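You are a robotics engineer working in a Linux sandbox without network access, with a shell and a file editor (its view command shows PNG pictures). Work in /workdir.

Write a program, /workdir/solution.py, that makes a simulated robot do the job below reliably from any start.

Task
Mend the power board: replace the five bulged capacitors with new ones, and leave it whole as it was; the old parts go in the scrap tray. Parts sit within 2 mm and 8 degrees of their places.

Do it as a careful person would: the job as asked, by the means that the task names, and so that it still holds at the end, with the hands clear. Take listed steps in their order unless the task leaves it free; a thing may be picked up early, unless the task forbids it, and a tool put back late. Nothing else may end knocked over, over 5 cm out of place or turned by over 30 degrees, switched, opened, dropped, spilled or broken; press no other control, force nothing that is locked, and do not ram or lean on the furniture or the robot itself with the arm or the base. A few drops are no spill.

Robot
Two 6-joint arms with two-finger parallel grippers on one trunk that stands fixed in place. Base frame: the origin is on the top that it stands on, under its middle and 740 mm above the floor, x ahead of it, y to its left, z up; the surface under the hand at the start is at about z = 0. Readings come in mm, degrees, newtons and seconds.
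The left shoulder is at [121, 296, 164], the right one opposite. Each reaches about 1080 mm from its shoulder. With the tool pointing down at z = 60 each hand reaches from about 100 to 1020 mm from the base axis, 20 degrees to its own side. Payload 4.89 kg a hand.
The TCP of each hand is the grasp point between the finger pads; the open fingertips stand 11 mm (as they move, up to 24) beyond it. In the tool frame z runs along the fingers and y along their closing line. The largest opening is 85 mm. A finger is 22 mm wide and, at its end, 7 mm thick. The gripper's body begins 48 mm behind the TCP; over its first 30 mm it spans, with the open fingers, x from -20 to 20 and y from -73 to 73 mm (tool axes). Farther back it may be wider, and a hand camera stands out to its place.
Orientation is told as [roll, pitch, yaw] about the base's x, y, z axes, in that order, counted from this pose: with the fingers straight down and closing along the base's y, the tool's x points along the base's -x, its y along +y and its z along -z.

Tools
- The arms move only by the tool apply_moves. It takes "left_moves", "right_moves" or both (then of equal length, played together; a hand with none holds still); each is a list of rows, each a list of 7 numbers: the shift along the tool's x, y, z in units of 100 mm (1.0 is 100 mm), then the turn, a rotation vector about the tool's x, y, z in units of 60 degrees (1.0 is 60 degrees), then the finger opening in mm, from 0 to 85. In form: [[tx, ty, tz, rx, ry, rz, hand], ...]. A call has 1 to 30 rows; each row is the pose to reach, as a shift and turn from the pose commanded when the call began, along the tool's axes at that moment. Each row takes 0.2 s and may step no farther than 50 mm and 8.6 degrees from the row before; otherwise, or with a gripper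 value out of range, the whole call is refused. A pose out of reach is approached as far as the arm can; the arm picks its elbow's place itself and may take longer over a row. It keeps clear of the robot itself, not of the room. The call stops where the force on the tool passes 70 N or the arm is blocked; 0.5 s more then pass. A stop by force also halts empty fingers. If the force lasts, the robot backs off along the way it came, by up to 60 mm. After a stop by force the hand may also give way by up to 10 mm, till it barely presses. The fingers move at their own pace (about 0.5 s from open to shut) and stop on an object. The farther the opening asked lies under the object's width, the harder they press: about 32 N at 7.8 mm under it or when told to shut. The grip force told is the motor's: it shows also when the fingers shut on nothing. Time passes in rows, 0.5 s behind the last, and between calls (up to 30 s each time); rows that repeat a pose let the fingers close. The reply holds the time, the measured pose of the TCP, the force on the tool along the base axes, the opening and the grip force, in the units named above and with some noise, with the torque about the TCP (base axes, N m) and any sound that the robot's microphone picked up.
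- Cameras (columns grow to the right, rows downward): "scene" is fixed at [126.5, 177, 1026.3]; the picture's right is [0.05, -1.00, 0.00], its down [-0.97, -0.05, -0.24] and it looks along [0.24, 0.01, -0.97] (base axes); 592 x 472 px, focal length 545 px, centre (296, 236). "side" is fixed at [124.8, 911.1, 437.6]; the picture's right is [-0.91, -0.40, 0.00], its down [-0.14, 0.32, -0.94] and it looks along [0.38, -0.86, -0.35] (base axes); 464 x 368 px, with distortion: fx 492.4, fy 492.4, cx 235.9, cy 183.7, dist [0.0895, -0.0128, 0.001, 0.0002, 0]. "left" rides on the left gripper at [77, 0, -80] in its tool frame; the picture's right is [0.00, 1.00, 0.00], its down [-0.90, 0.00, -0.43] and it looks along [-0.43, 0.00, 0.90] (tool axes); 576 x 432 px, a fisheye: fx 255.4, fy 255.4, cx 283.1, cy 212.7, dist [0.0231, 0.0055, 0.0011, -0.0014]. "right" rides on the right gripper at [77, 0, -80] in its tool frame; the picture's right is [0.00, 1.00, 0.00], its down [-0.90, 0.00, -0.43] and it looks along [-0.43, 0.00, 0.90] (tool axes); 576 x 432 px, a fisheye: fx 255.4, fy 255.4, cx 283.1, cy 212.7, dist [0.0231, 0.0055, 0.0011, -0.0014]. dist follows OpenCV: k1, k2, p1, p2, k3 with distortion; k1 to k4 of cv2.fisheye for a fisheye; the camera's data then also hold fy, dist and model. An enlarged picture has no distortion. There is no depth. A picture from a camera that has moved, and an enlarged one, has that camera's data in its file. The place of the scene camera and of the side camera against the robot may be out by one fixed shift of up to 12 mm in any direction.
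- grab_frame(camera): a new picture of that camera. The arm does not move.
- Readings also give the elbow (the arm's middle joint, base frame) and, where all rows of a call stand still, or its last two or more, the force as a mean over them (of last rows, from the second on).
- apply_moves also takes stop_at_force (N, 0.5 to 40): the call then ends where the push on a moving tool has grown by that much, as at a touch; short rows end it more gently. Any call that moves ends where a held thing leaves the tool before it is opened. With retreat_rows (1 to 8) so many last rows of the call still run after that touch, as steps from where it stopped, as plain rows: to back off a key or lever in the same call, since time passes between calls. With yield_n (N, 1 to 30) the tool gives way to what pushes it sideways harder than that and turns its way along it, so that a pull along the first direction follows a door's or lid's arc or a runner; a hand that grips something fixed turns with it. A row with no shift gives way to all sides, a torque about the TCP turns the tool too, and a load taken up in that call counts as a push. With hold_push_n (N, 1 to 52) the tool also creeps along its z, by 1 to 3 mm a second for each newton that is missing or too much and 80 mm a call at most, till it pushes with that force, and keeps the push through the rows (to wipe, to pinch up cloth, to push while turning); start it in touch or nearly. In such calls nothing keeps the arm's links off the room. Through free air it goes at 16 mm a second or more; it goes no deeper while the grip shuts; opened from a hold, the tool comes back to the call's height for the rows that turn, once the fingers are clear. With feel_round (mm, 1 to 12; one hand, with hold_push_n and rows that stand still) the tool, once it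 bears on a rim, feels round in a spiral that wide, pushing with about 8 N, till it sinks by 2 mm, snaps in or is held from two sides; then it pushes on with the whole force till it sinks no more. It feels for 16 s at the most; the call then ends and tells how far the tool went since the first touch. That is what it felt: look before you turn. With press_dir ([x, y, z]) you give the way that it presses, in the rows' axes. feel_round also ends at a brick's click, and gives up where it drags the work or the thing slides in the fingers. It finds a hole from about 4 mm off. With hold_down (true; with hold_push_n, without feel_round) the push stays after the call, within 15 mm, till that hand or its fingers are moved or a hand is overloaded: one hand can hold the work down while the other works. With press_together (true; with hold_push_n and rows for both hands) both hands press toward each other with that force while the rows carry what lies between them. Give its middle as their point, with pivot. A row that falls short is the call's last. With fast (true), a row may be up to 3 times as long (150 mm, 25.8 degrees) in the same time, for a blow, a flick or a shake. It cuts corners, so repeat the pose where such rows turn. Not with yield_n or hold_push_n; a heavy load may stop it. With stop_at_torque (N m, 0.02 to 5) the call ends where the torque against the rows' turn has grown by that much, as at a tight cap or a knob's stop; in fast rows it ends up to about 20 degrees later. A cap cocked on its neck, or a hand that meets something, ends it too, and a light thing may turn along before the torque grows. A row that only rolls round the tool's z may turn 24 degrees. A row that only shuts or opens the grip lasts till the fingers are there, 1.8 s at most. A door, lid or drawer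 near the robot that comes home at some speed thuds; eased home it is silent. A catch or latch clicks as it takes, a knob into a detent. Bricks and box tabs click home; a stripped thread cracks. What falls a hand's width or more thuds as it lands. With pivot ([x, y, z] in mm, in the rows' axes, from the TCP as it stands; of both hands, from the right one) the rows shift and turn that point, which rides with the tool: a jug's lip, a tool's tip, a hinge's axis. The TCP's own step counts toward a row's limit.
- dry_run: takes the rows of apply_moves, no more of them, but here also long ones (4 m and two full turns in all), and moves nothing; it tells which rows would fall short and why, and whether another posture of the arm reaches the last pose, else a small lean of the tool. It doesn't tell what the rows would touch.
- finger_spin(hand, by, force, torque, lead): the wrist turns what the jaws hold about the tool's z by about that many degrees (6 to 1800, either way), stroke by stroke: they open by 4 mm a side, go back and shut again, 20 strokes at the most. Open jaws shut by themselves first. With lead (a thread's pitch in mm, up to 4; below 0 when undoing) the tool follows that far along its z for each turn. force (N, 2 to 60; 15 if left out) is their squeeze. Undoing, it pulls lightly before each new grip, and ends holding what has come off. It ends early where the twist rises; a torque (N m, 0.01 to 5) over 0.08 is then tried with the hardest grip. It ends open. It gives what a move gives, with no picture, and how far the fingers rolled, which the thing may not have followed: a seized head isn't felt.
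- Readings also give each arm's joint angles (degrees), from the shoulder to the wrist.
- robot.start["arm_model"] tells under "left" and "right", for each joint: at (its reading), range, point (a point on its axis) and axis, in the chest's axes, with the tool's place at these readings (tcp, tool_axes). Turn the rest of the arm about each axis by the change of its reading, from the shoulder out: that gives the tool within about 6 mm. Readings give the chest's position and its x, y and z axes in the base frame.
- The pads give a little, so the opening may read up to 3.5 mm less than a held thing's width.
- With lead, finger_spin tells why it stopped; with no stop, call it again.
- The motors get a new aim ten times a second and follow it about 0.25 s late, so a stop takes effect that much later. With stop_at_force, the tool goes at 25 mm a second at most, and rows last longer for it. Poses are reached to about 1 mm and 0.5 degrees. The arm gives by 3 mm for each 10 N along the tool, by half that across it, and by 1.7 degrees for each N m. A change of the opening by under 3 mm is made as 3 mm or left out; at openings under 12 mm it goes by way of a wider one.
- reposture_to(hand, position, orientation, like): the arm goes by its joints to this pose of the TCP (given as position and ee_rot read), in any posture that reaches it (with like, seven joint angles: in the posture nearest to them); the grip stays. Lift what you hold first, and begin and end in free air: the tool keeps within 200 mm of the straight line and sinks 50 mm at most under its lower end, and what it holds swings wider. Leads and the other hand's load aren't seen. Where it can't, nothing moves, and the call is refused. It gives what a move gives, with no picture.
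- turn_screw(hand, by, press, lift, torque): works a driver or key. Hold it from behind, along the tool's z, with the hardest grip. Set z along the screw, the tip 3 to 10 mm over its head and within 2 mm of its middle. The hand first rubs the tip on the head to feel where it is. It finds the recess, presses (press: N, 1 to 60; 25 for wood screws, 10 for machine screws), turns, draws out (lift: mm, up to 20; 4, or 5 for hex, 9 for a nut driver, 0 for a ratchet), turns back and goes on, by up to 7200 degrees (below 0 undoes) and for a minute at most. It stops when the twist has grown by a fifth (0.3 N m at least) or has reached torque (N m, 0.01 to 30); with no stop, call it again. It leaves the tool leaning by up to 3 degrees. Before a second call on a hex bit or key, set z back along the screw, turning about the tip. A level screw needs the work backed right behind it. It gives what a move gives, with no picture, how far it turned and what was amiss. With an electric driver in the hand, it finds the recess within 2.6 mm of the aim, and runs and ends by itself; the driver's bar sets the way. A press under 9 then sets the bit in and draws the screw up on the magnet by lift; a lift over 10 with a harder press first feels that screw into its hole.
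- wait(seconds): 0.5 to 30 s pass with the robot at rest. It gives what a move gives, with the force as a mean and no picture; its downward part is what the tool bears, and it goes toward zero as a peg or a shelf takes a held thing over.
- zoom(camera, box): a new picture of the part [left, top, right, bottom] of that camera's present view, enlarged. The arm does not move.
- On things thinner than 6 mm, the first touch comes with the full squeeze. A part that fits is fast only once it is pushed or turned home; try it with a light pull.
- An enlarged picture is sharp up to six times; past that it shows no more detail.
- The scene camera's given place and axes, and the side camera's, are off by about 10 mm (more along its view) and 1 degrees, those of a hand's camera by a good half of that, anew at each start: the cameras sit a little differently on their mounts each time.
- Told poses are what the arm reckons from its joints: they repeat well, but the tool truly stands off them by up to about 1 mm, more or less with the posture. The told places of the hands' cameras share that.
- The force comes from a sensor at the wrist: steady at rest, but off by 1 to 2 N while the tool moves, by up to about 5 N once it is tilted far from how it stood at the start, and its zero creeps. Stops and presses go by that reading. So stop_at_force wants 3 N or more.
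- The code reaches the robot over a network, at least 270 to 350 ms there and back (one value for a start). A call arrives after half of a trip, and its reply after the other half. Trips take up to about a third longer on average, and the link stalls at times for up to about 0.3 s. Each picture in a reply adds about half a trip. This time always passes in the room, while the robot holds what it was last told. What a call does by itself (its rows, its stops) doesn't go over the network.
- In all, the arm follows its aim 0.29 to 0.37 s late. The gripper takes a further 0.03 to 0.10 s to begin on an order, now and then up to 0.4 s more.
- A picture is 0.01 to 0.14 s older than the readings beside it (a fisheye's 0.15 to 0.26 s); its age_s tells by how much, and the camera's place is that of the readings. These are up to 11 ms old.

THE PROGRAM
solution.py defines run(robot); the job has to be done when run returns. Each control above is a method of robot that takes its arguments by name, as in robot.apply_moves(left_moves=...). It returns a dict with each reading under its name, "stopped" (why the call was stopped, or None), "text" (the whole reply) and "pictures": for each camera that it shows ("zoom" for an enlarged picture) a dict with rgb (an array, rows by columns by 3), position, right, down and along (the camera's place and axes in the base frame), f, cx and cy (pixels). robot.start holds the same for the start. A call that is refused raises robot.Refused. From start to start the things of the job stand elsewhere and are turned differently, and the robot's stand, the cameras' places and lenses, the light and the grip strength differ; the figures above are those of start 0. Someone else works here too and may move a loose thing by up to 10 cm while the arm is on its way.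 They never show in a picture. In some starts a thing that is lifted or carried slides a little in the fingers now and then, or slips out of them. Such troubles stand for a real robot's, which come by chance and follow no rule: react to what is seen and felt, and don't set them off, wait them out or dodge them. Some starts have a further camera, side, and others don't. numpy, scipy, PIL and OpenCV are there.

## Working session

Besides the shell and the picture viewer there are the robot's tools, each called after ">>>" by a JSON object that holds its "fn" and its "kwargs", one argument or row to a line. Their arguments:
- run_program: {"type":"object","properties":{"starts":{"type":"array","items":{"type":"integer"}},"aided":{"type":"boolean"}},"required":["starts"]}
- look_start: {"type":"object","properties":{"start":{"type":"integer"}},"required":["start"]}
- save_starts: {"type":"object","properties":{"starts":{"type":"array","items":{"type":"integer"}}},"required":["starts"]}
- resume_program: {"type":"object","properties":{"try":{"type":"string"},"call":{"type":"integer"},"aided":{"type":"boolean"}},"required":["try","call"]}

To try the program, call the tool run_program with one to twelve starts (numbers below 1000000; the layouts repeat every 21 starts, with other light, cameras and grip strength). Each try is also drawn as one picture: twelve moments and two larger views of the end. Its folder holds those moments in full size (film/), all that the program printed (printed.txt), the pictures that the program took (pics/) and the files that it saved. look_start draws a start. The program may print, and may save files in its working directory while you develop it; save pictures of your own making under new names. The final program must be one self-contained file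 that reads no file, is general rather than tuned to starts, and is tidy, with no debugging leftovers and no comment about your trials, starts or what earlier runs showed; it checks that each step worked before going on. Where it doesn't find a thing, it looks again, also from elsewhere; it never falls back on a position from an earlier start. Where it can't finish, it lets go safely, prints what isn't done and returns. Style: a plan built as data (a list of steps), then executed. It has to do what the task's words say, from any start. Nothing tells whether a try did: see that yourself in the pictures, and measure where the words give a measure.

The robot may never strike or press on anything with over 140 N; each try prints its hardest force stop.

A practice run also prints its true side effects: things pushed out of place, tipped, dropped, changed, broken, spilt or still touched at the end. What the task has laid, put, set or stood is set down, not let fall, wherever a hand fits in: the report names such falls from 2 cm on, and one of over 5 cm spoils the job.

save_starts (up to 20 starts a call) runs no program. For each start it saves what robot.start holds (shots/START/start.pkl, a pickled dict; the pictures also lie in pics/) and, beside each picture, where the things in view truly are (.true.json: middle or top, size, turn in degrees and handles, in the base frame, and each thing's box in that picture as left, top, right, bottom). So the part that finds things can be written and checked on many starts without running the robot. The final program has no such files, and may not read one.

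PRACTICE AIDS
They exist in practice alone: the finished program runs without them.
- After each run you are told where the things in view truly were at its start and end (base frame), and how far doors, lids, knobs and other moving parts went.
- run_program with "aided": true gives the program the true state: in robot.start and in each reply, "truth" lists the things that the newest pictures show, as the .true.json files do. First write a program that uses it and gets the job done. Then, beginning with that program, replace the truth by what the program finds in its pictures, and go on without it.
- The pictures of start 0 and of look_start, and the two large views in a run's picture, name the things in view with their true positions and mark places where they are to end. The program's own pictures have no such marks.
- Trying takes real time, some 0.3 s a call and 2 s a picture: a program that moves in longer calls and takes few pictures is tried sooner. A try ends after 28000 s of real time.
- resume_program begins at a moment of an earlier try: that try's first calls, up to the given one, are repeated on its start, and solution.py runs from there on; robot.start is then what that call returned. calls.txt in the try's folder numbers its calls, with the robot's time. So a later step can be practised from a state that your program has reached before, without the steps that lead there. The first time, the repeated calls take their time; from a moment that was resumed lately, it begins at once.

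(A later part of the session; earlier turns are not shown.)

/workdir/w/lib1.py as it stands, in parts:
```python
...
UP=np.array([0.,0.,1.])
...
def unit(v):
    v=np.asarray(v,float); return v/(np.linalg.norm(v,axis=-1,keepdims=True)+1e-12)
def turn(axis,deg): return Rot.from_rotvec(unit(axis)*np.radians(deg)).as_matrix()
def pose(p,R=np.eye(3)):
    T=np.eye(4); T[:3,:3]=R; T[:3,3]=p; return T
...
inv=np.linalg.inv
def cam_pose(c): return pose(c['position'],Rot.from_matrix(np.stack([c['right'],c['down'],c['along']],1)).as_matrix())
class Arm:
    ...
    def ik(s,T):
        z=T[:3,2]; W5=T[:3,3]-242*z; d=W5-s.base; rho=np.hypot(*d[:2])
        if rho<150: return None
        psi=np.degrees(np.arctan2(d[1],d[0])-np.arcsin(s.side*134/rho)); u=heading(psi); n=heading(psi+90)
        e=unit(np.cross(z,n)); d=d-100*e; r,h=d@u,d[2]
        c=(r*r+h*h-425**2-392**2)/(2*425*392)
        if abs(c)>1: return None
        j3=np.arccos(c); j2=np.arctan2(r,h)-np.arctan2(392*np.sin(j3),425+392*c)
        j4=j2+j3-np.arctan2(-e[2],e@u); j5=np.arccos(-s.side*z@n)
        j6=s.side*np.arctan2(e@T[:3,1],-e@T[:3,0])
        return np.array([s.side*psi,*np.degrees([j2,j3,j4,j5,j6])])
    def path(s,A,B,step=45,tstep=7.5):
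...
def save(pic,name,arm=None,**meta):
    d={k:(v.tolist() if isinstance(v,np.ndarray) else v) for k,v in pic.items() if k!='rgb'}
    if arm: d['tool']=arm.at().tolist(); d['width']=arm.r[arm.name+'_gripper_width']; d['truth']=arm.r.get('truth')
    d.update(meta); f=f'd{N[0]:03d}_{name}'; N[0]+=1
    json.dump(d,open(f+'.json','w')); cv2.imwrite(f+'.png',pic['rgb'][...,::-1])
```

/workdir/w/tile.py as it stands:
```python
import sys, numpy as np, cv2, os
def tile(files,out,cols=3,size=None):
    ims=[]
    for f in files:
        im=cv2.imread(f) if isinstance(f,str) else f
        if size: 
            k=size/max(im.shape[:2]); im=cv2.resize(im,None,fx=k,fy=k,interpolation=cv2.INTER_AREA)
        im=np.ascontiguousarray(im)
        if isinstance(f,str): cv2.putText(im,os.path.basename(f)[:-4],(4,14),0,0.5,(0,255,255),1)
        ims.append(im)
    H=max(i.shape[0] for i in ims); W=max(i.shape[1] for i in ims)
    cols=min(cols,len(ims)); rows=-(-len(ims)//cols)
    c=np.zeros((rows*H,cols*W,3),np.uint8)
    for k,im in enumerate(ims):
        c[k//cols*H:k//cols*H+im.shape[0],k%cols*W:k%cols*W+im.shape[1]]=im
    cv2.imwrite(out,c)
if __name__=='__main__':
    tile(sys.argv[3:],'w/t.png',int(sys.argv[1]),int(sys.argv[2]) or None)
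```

>>> {"fn": "run_program", "kwargs": {
  "starts": [0],
  "aided": true
}}

```text
start 0: the program ran to its end; ended at 83 s after 42 calls; force stops 0; side effects: none; picture: runs/007_start0/film.png
truly, at the start (base frame, mm): new capacitor middle [509.0, 140.0, 15.0], turned 70.0 degrees; new capacitor middle [456.0, 261.0, 19.0], turned -14.0 degrees; new capacitor middle [434.0, 331.0, 15.0], turned 39.0 degrees; new capacitor middle [300.0, 370.0, 11.0], turned -112.0 degrees; new capacitor middle [365.0, 376.0, 11.0], turned -41.0 degrees; bulged capacitor middle [382.0, 58.0, 35.0], turned -90.0 degrees; bulged capacitor middle [322.0, 58.0, 35.0], turned -90.0 degrees; bulged capacitor middle [390.0, -2.0, 30.0], turned -90.0 degrees; bulged capacitor middle [342.0, -2.0, 30.0], turned -90.0 degrees; bulged capacitor middle [312.0, -48.0, 30.0], turned -90.0 degrees; scrap top [350.0, -186.0, 8.0], turned -90.0 degrees; recap leaflet middle [637.0, 44.0, 133.0], turned -91.0 degrees; power board middle [350.0, 36.0, 37.0], turned -90.0 degrees; recap kit mat middle [350.0, 36.0, 6.0], turned -90.0 degrees; microfibre cloth middle [335.0, 512.0, 15.0], its own corners [[419.0, 480.0, 9.0], [357.0, 535.0, 1.0], [215.0, 560.0, 1.0], [357.0, 409.0, 1.0]], 26% lying open; scrap tray middle [350.0, -186.0, 17.0], turned -90.0 degrees
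truly, at the end (base frame, mm): new capacitor middle [509.0, 140.0, 15.0], turned 70.0 degrees; new capacitor middle [456.0, 261.0, 19.0], turned -14.0 degrees; new capacitor middle [434.0, 331.0, 15.0], turned 39.0 degrees; new capacitor middle [300.0, 370.0, 11.0], turned -112.0 degrees; new capacitor middle [365.0, 376.0, 11.0], turned -41.0 degrees; bulged capacitor middle [382.0, 58.0, 35.0], turned -90.0 degrees; bulged capacitor middle [322.0, 58.0, 35.0], turned -90.0 degrees; bulged capacitor middle [390.0, -2.0, 30.0], turned -90.0 degrees; bulged capacitor middle [342.0, -2.0, 30.0], turned -90.0 degrees; bulged capacitor middle [312.0, -48.0, 30.0], turned -90.0 degrees; scrap top [350.0, -186.0, 8.0], turned -90.0 degrees; power board middle [350.0, 36.0, 37.0], turned -90.0 degrees; recap leaflet middle [637.0, 44.0, 133.0], turned -91.0 degrees; scrap tray middle [350.0, -186.0, 17.0], turned -90.0 degrees; recap kit mat middle [350.0, 36.0, 6.0], turned -90.0 degrees
5048 -16.38259817 132.05876174  52.51424717 130.74966408
  18.2771082 ]
L 7.5 [350.2, 300.1, 230.2] [-0.4, 69.9, 89.7] F [0.0, -0.5, -2.6] w 85.0 J [-46.1, -16.5, 0.0, 132.1, 52.6, 49.2, 18.3] ik [-46.  -16.5 132.1  52.6 130.8  18.3]
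R 10.0 [349.9, 39.6, 130.0] [0.1, 0.0, -0.1] F [-0.3, -0.3, -0.5] w 29.6 J [43.5, 12.7, 0.0, 109.2, 121.9, 90.0, 43.6] ik [ 43.4  12.7 109.2 121.9  90.1  43.5]
R 14.2 [349.9, 39.8, 130.5] [0.0, 0.0, 90.1] F [-0.6, 0.2, -0.1] w 29.6 J [43.5, 12.7, 0.0, 109.0, 121.7, 90.0, -46.6] ik [ 43.5  12.7 109.1 121.7  90.  -46.6]
R 16.4 [349.9, 39.8, 130.5] [0.0, 0.0, 90.1] F [-0.5, -0.2, 0.1] w 60.8 J [43.5, 12.7, 0.0, 109.0, 121.7, 90.0, -46.6] ik [ 43.5  12.7 109.1 121.7  90.  -46.6]
parked 28.4 [-223.9, 635.1, 379.8] [0.2, 0.0, 165.0] F [-0.1, 0.3, 0.3] w 85.0 J [-164.9, -21.7, 0.0, 102.4, 80.8, 90.2, 0.1] ik [-164.8  -21.6  102.4   80.8   89.8    0.2]
v 34.7 [402.0, 36.3, 221.8] [0.1, 15.3, 0.1] F [-3.0, -0.5, 0.1] w 85.0 J [35.7, 16.1, 0.0, 88.0, 91.6, 81.1, 34.6] ik [35.6 16.1 88.1 91.6 98.9 34.6]
v 37.8 [340.8, 36.4, 161.5] [0.0, -9.7, 0.2] F [1.1, 0.7, 0.2] w 85.0 J [47.2, 8.0, 0.0, 112.1, 126.8, 97.1, 46.6] ik [ 47.2   8.  112.1 126.7  82.9  46.6]
v 42.6 [350.2, 56.7, 160.0] [0.0, -14.4, -89.8] F [-1.6, -0.1, -0.9] w 85.0 J [48.9, 18.7, 0.0, 94.3, 102.0, 99.4, 139.7] ik [ 48.9  18.7  94.3 102.1  80.6 139.6]
v 49.9 [349.0, 14.9, 160.2] [-0.1, -14.6, 90.1] F [0.7, -0.5, 0.8] w 85.0 J [35.9, 3.1, 0.0, 119.2, 131.0, 78.3, -53.3] ik [ 35.8   3.  119.2 131.  101.7 -53.3]
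v 54.7 [342.1, 35.1, 189.7] [0.2, 0.3, -180.0] F [-1.2, -0.6, 0.1] w 85.0 J [43.9, 7.8, 0.0, 105.3, 113.2, 90.4, -136.1] ik [  43.9    7.8  105.3  113.1   89.6 -136.1]
v 64.0 [326.5, 60.2, 157.7] [0.0, -19.4, -44.8] F [0.1, 0.4, -0.5] w 85.0 J [55.2, 15.5, 0.0, 102.1, 114.0, 109.1, 100.7] ik [ 55.2  15.4 102.2 114.1  70.9 100.6]
v 68.9 [326.0, 13.0, 157.8] [-0.2, -19.6, 45.4] F [1.9, 0.7, -0.1] w 85.0 J [42.8, 0.2, 0.0, 126.9, 146.7, 89.3, -2.4] ik [ 42.8   0.2 127.  146.8  90.7  -2.4]
over 73.0 [384.5, 100.6, 415.0] [0.3, 25.5, 0.2] F [-2.9, -1.7, -0.4] w 85.0 J [39.0, 27.4, 0.0, 43.8, 51.0, 74.1, 36.0] ik [ 39.   27.3  43.9  51.  105.9  36. ]
leaf 77.9 [432.6, 282.0, 313.1] [6.4, -14.1, -59.0] F [0.2, 1.1, -0.6] w 85.0 J [57.0, 47.4, 0.0, 28.5, 75.6, 105.4, 115.3] ik [ 57.   47.4  28.6  75.6  74.5 115.3]
leaf 82.3 [413.3, -64.0, 328.7] [8.5, -24.1, 20.2] F [1.8, 1.7, -0.3] w 85.0 J [26.8, -13.8, 0.0, 114.3, 125.3, 84.2, 6.1] ik [ 26.8 -13.8 114.4 125.4  95.8   6.1]
```

```bash
cd /workdir; R=runs/007_start0; python3 w/tile.py 3 0 $R/d00[0-3]*.png $R/d01[89]*.png $R/d02*.png; cp w/t.png w/t1.png;  python3 w/tile.py 3 0 $R/d00[4-9]*.png
```

```text
(no output)
```

View /workdir/w/t1.png

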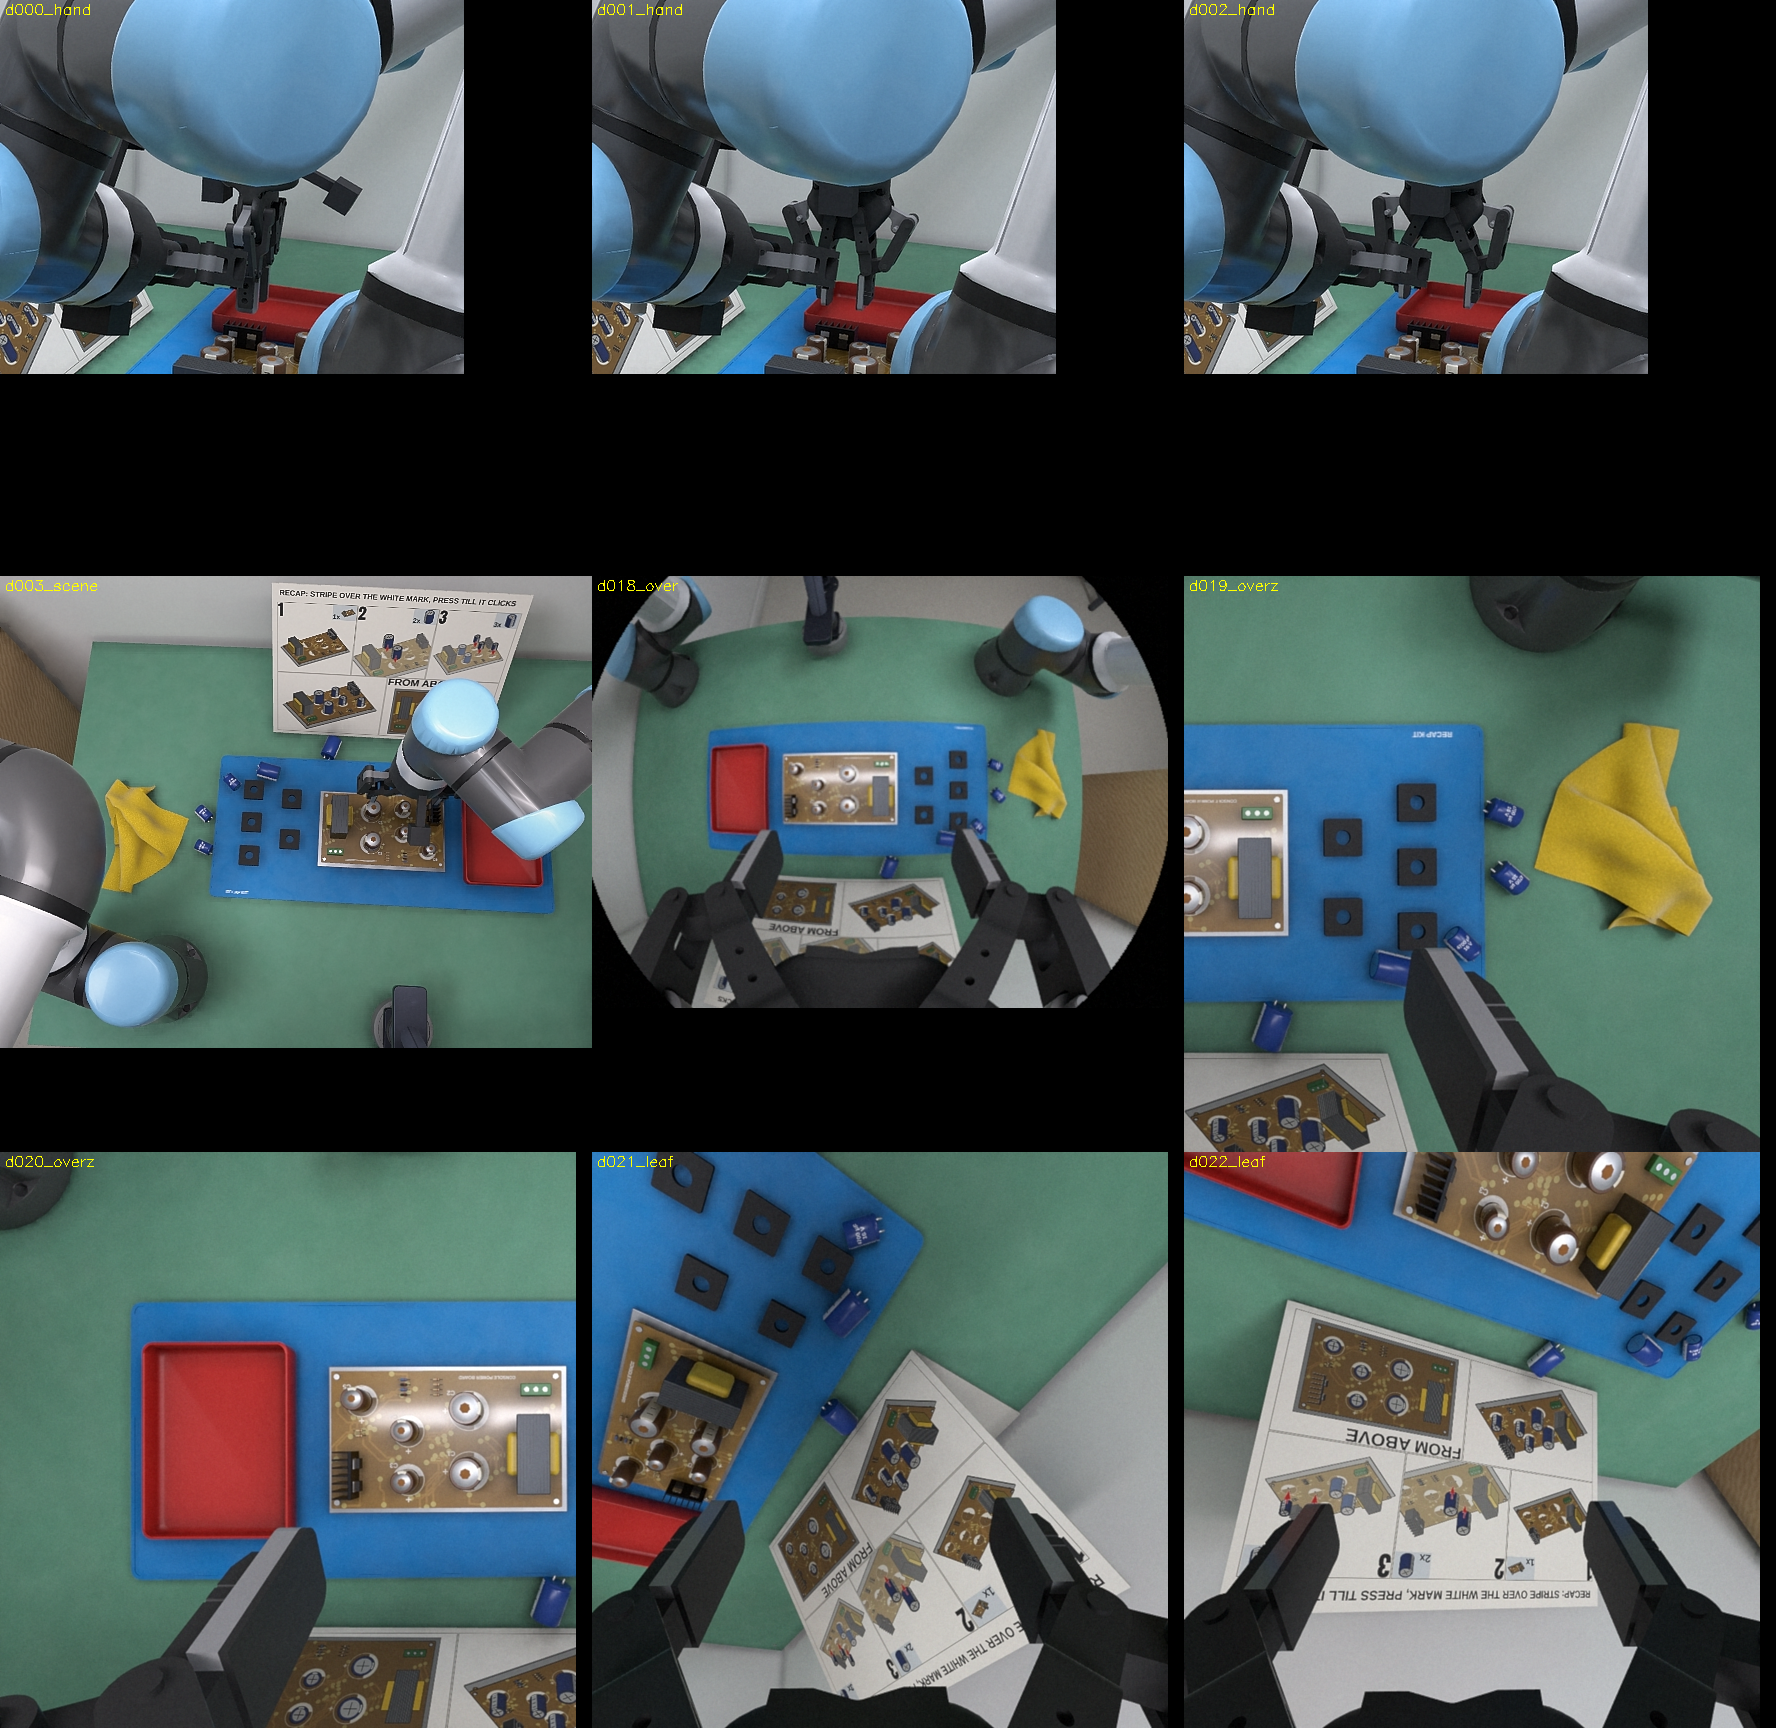

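View /workdir/w/t.png

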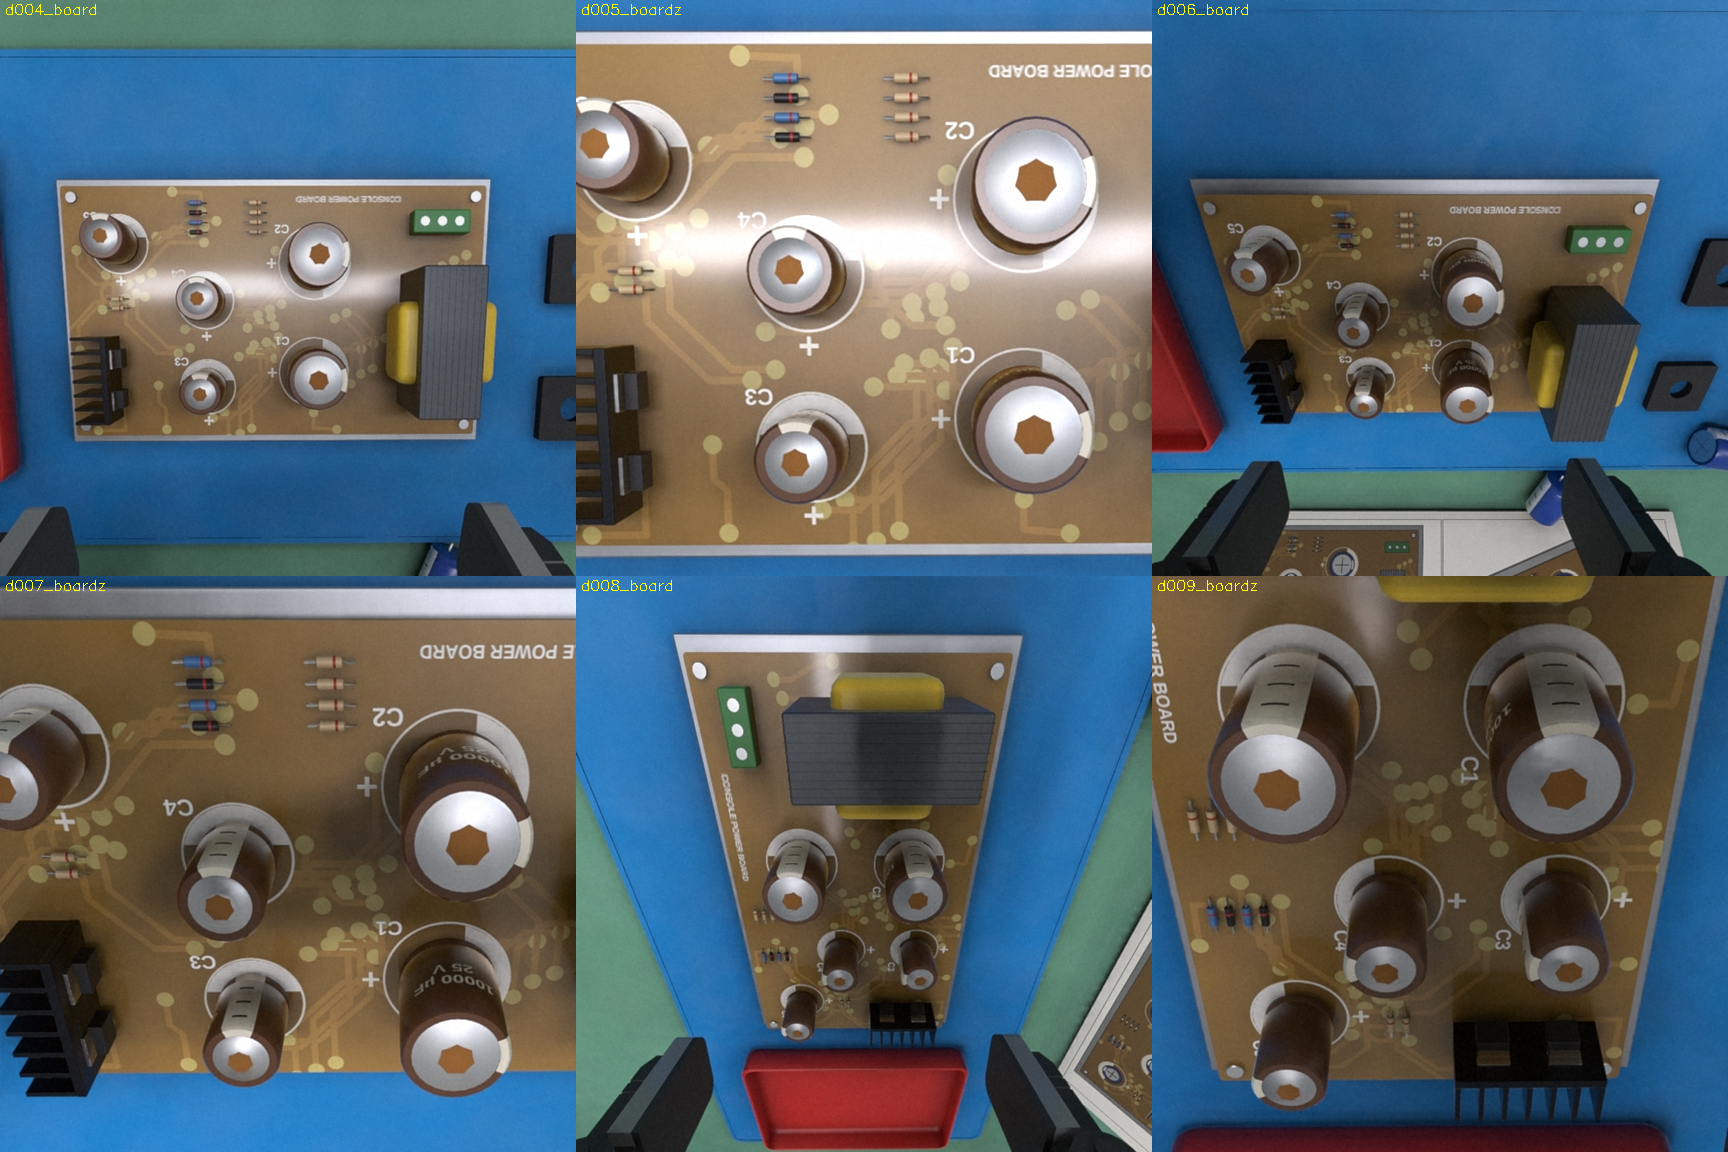

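```bash
cd /workdir; sed -i 's/np.arccos(-s.side\*z@n)/np.arccos(s.side*z@n)/' w/lib1.py; cat > w/vl.py <<'E'
import sys; sys.path.insert(0,'/workdir/w')
from lib1 import *
import glob
class V:
    def __init__(s,f):
        f=f.replace('.png','').replace('.json',''); s.f=f; s.c=c=json.load(open(f+'.json')); s.rgb=cv2.imread(f+'.png')[...,::-1].copy(); s.told=cam_pose(c); s.T=s.told.copy()
    def proj(s,P,T=None):
        T=s.T if T is None else T; Q=(np.asarray(P,float)-T[:3,3])@T[:3,:3]; c=s.c
        return Q[...,:2]/Q[...,2:]*c['f']+[c['cx'],c['cy']]
    def ray(s,uv):
        c=s.c; uv=np.asarray(uv,float); d=np.concatenate([(uv-[c['cx'],c['cy']])/c['f'],np.ones(uv.shape[:-1]+(1,))],-1); return unit(d@s.T[:3,:3].T)
    def hit(s,uv,z):
        d=s.ray(uv); return s.T[:3,3]+d*((z-s.T[2,3])/d[...,2:])
    def samp(s,P,im=None):
        uv=s.proj(P).astype(np.float32); return cv2.remap(s.rgb if im is None else im,uv[...,0],uv[...,1],cv2.INTER_LINEAR)
def tf(T,P): return np.asarray(P,float)@T[:3,:3].T+T[:3,3]
def grid(x0,x1,y0,y1,z,res):
    X,Y=np.meshgrid(np.arange(x0,x1+res/2,res),np.arange(y0,y1+res/2,res)); return np.stack([X,Y,0*X+z],-1)
def twist(x): return pose(x[:3],Rot.from_rotvec(np.radians(x[3:6])).as_matrix())
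E
cat > w/b1.py <<'E'
from vl import *
from scipy.optimize import least_squares
B=pose([350,36,0],turn(UP,-90))
Vs=[V(f) for f in sorted(glob.glob('runs/007_start0/d*_board*.png'))]
v=Vs[0]
off=tf(inv(B),v.hit([320,254],58))-[-22,-28,58]
F=[]
for uv,z,k in [((70,197),20,'s'),((476,196),20,'s'),((464,424),20,'s'),((86,427),20,'s'),((425,221),29,'t'),((442,221),29,'t'),((460,221),29,'t'),((272,372),19,'p'),((271,262),19,'p'),((209,421),19,'p'),((207,336),19,'p'),((121,281),19,'p')]:
    F.append([tf(inv(B),v.hit(uv,z))-off,k])
for p in [(-22,32,58),(-22,-28,58),(38,40,48),(38,-8,48),(84,-38,48)]: F.append([np.array(p,float),'o'])
def templ(k,res,p):
    h={'s':4.2,'t':3.8,'p':4,'o':6 if p[2]>53 else 4.6}[k]
    G=grid(-h,h,-h,h,0,res); x,y=abs(G[...,0]),abs(G[...,1]); r=np.hypot(x,y)
    d={'s':3-r,'t':2.4-r,'p':np.minimum(0.5-np.minimum(x,y),2.7-np.maximum(x,y)),'o':r-h*.7}[k]
    return np.clip(d/res/2+.5,0,1).astype(np.float32),h
def find(v,p,k,rng,res=0.2):
    t,h=templ(k,res,p); a=h+rng
    im=v.samp(tf(B,grid(-a,a,-a,a,0,res)+p)).min(-1).astype(np.float32)
    m=cv2.matchTemplate(im,t,cv2.TM_CCOEFF_NORMED); j,i=np.unravel_index(m.argmax(),m.shape)
    if m.max()<0.8 or not(0<i<m.shape[1]-1 and 0<j<m.shape[0]-1): return None
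    pk=lambda a,b,c:(a-c)/(2*(a-2*b+c))
    d=np.array([i+pk(*m[j,i-1:i+2]),j+pk(*m[j-1:j+2,i]),0])*res-[rng,rng,0]
    return v.proj(tf(B,p+d))
x=np.zeros(6); P=np.array([f[0] for f in F]); X=np.zeros((7,6))
for it,rng in enumerate([4,3,1,1]):
    obs=[]
    for a,v in enumerate(Vs):
        v.T=v.told@twist(x)@twist(X[a//2])
        for b in range(len(F)):
            o=find(v,P[b],F[b][1],rng)
            if o is not None: obs.append((a,b,o))
    def res(q):
        x=q[:6]; X=q[6:48].reshape(7,6); P=q[48:].reshape(-1,3)
        Ts=[v.told@twist(x)@twist(X[a//2]) for a,v in enumerate(Vs)]
        r=[Vs[a].proj(tf(B,P[b]),Ts[a])-o for a,b,o in obs]
        return np.concatenate([np.ravel(r),(X/[.2,.2,.2,.03,.03,.03]*.2).ravel()])
    s=least_squares(res,np.concatenate([x,X.ravel(),P.ravel()]),loss='soft_l1',f_scale=0.5); q=s.x
    x=q[:6]; X=q[6:48].reshape(7,6); P=q[48:].reshape(-1,3); print(len(obs),np.sqrt(np.mean(s.fun**2)),x.round(2))
for b in range(len(F)): print(F[b][1],P[b].round(2),sum(o[1]==b for o in obs))
print(X.round(2))
np.save('w/cal7.npy',x)
for z in (0,1): print(np.mean([Vs[a].proj(tf(B,P[b]))-o for a,b,o in obs if a%2==z],0))
E
python3 w/b1.py
```

```text
12 0.20481293152471458 [ 22.9  -18.88 120.94  -1.84 -14.06  23.47]
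0 1.638003694335005e-07 [ 22.9  -18.88 120.94  -1.84 -14.06  23.47]
0 3.22419422496717e-08 [ 22.9  -18.88 120.94  -1.84 -14.06  23.47]
0 3.22419422496717e-08 [ 22.9  -18.88 120.94  -1.84 -14.06  23.47]
s [105.31 -56.92  21.54] 0
s [-109.64  -58.81   22.14] 0
s [-106.91   61.2    18.96] 0
s [59.79  4.11  1.86] 0
t [-46.41  -3.75  29.03] 0
t [-50.27  -1.75  29.1 ] 0
t [-73.01  -7.75   0.19] 0
p [ 1.53 31.01 19.  ] 0
p [  1.84 -28.04  19.  ] 0
p [37.14 58.72 19.  ] 0
p [37.08 11.26 19.  ] 0
p [ 82.66 -18.06  19.  ] 0
o [-22.  32.  58.] 0
o [-22. -28.  58.] 0
o [38. 40. 48.] 0
o [38. -8. 48.] 0
o [ 27.63 -33.97  27.49] 0
[[-0. -0. -0.  0. -0. -0.]
 [-0.  0. -0.  0.  0.  0.]
 [ 0.  0.  0. -0.  0.  0.]
 [ 0. -0.  0.  0. -0. -0.]
 [-0.  0.  0. -0.  0. -0.]
 [-0. -0. -0.  0. -0.  0.]
 [ 0. -0.  0. -0. -0.  0.]]
nan
nan
numpy/_core/fromnumeric.py:3860: RuntimeWarning: Mean of empty slice.
  return _methods._mean(a, axis=axis, dtype=dtype,
numpy/_core/_methods.py:144: RuntimeWarning: invalid value encountered in scalar divide
  ret = ret.dtype.type(ret / rcount)
```

```bash
cd /workdir; python3 - <<'E'
s=open('w/b1.py').read()
s=s.replace("x=np.zeros(6); P=np.array","""obs=[(a,f[0],find(v,f[0],'o',14)) for a,v in enumerate(Vs) for f in F[-5:]]; obs=[o for o in obs if o[2] is not None]
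x=least_squares(lambda x:np.ravel([Vs[a].proj(tf(B,p),Vs[a].told@twist(x))-o for a,p,o in obs]),np.zeros(6),loss='soft_l1').x; print(len(obs),x)
v=Vs[0]; uvs=[v.proj(tf(B,f[0]+off)) for f in F[:-5]]; v.T=v.told@twist(x)
for f,uv in zip(F,uvs): f[0]=tf(inv(B),v.hit(uv,f[0][2]))
P=np.array""").replace("[4,3,1,1]","[2.4,2,1,1]").replace("<0.8","<0.7")
open('w/b1.py','w').write(s)
E
python3 w/b1.py
```

```text
69 [ 4.61510829  0.50404667 -1.80483631 -0.16847557  0.28747942  0.22961641]
161 0.15965714027089065 [ 3.55  3.99 -6.01  0.37  0.46  0.44]
163 0.17573003274570803 [ 3.5   4.05 -6.12  0.38  0.47  0.43]
163 0.17588601776332757 [ 3.5   4.06 -6.14  0.38  0.47  0.43]
163 0.17584868035355564 [ 3.5   4.06 -6.14  0.38  0.47  0.43]
s [109.46 -62.7   19.77] 9
s [-107.72  -62.4    20.14] 7
s [-107.58   62.37   19.8 ] 3
s [109.78  62.34  19.28] 4
t [-78.52 -48.33  29.38] 7
t [-87.58 -48.32  29.4 ] 7
t [-96.62 -48.3   29.43] 7
p [ 2.6  31.97 18.11] 10
p [  2.49 -28.32  18.21] 10
p [39.2  59.65 18.09] 10
p [39.16 11.45 18.16] 10
p [ 85.37 -18.8   18.19] 10
o [-21.07  32.14  60.09] 14
o [-21.11 -28.15  60.25] 14
o [39.25 40.09 50.08] 14
o [39.21 -8.17 50.11] 14
o [ 85.38 -38.36  50.18] 13
[[-0.39  0.04  0.   -0.   -0.03 -0.03]
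 [-0.02 -0.1   0.07 -0.01  0.01  0.01]
 [ 0.01 -0.16 -0.03  0.01  0.01 -0.01]
 [ 0.08  0.01  0.07  0.02 -0.01 -0.  ]
 [ 0.02 -0.02 -0.01 -0.01  0.03 -0.  ]
 [ 0.1   0.15 -0.09  0.01 -0.01  0.01]
 [ 0.12  0.09 -0.02 -0.03  0.01  0.01]]
[0.09787865 0.00975519]
[-0.09862854 -0.01537384]
```

```bash
cd /workdir; cat >> w/b1.py <<'E'
print('--- fixed model')
def model(q):
    zs,zt,zo=q
    return np.array([[108,-62,zs],[-108,-62,zs],[-108,62,zs],[108,62,zs],[-79,-48,zt],[-88,-48,zt],[-97,-48,zt],[1.5,32,18],[1.5,-28,18],[38,59.5,18],[38,11.5,18],[84,-18.5,18],[-22,32,zo],[-22,-28,zo],[38,40,zo-10],[38,-8,zo-10],[84,-38,zo-10]])
def res(q):
    x=q[:6]; X=q[6:48].reshape(7,6); P=model(q[48:51]); BB=B@twist(q[51:57])
    Ts=[v.told@twist(x)@twist(X[a//2]) for a,v in enumerate(Vs)]
    r=[Vs[a].proj(tf(BB,P[b]),Ts[a])+q[57:59]-o for a,b,o in obs]
    return np.concatenate([np.ravel(r),(X/[.2,.2,.2,.03,.03,.03]*.2).ravel()])
s=least_squares(res,np.concatenate([x,X.ravel(),[19.6,29,60],np.zeros(8)]),loss='soft_l1',f_scale=0.5); q=s.x
print(np.sqrt(np.mean(s.fun**2)),q[:6].round(2),q[48:].round(2))
r=s.fun[:2*len(obs)].reshape(-1,2)
x=q[:6]; BB=B@twist(q[51:57]); np.savez('w/cal7.npz',x=x,B=BB)
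O=[V(f) for f in sorted(glob.glob('runs/007_start0/d0*overz.png')+glob.glob('runs/007_start0/d0*leaf.png'))]
for v in Vs+O: v.T=inv(BB)@v.told@twist(x); v.c['cx']+=q[57]; v.c['cy']+=q[58]
def tri(*L):
    A=np.zeros((3,3));b=np.zeros(3)
    for v,uv in L:
        d=v.ray(uv); M=np.eye(3)-np.outer(d,d); A+=M; b+=M@v.T[:3,3]
    return np.linalg.solve(A,b).round(1)
print('transf',tri((Vs[0],(426,266)),(Vs[2],(424,323)),(Vs[4],(214,228))),tri((Vs[0],(480,419)),(Vs[2],(452,441)),(Vs[4],(418,137))))
print('leaf bottom',tri((O[2],(320,198)),(O[3],(413,239))),tri((O[2],(178,392)),(O[3],(102,148))),'top',tri((O[2],(538,435)),(O[3],(413,453))),'prop',O[2].hit((428,258),0))
ims=[]
for v,z,box in [(O[0],11,(-340,-100,-160,160)),(O[1],29,(100,340,-160,160)),(Vs[0],18,(-130,130,-160,160))]:
    im=v.samp(grid(*box,z,0.4)).copy()
    for X in range(-340,340,20):
        u=int((X-box[0])/.4); cv2.line(im,(u,0),(u,900),(255,255,0) if X%100==0 else (128,128,128),1)
    for Y in range(-160,160,20):
        u=int((Y-box[2])/.4); cv2.line(im,(0,u),(900,u),(255,255,0) if Y%100==0 else (128,128,128),1)
    ims.append(im[::-1])
cv2.imwrite('w/t.png',np.hstack(ims)[...,::-1])
print('sink',tri((Vs[0],(69,339)),(Vs[5],(280,543))),tri((Vs[0],(108,423)),(Vs[5],(459,475))),tri((Vs[0],(104,339)),(Vs[5],(302,475))))
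E
python3 w/b1.py | tail -5
```

```text
0.19608186888198456 [ 3.59  3.81 -4.95  0.36  0.42  0.44] [ 1.971e+01  2.911e+01  5.977e+01  9.500e-01 -1.500e-01  3.800e-01
 -1.200e-01  5.000e-02 -9.000e-02 -3.000e-01 -1.200e-01]
transf [-69.7 -21.8  69.2] [-98.9  49.4  70.1]
leaf bottom [-219.5  193.2    5.3] [201.8 191.    0.4] top [-217.6  343.1  264.8] prop [-220.06049426  384.06679481    0.        ]
sink [103.4   8.   44.9] [92.3 60.3 26.5] [91.7 12.  26.6]
```

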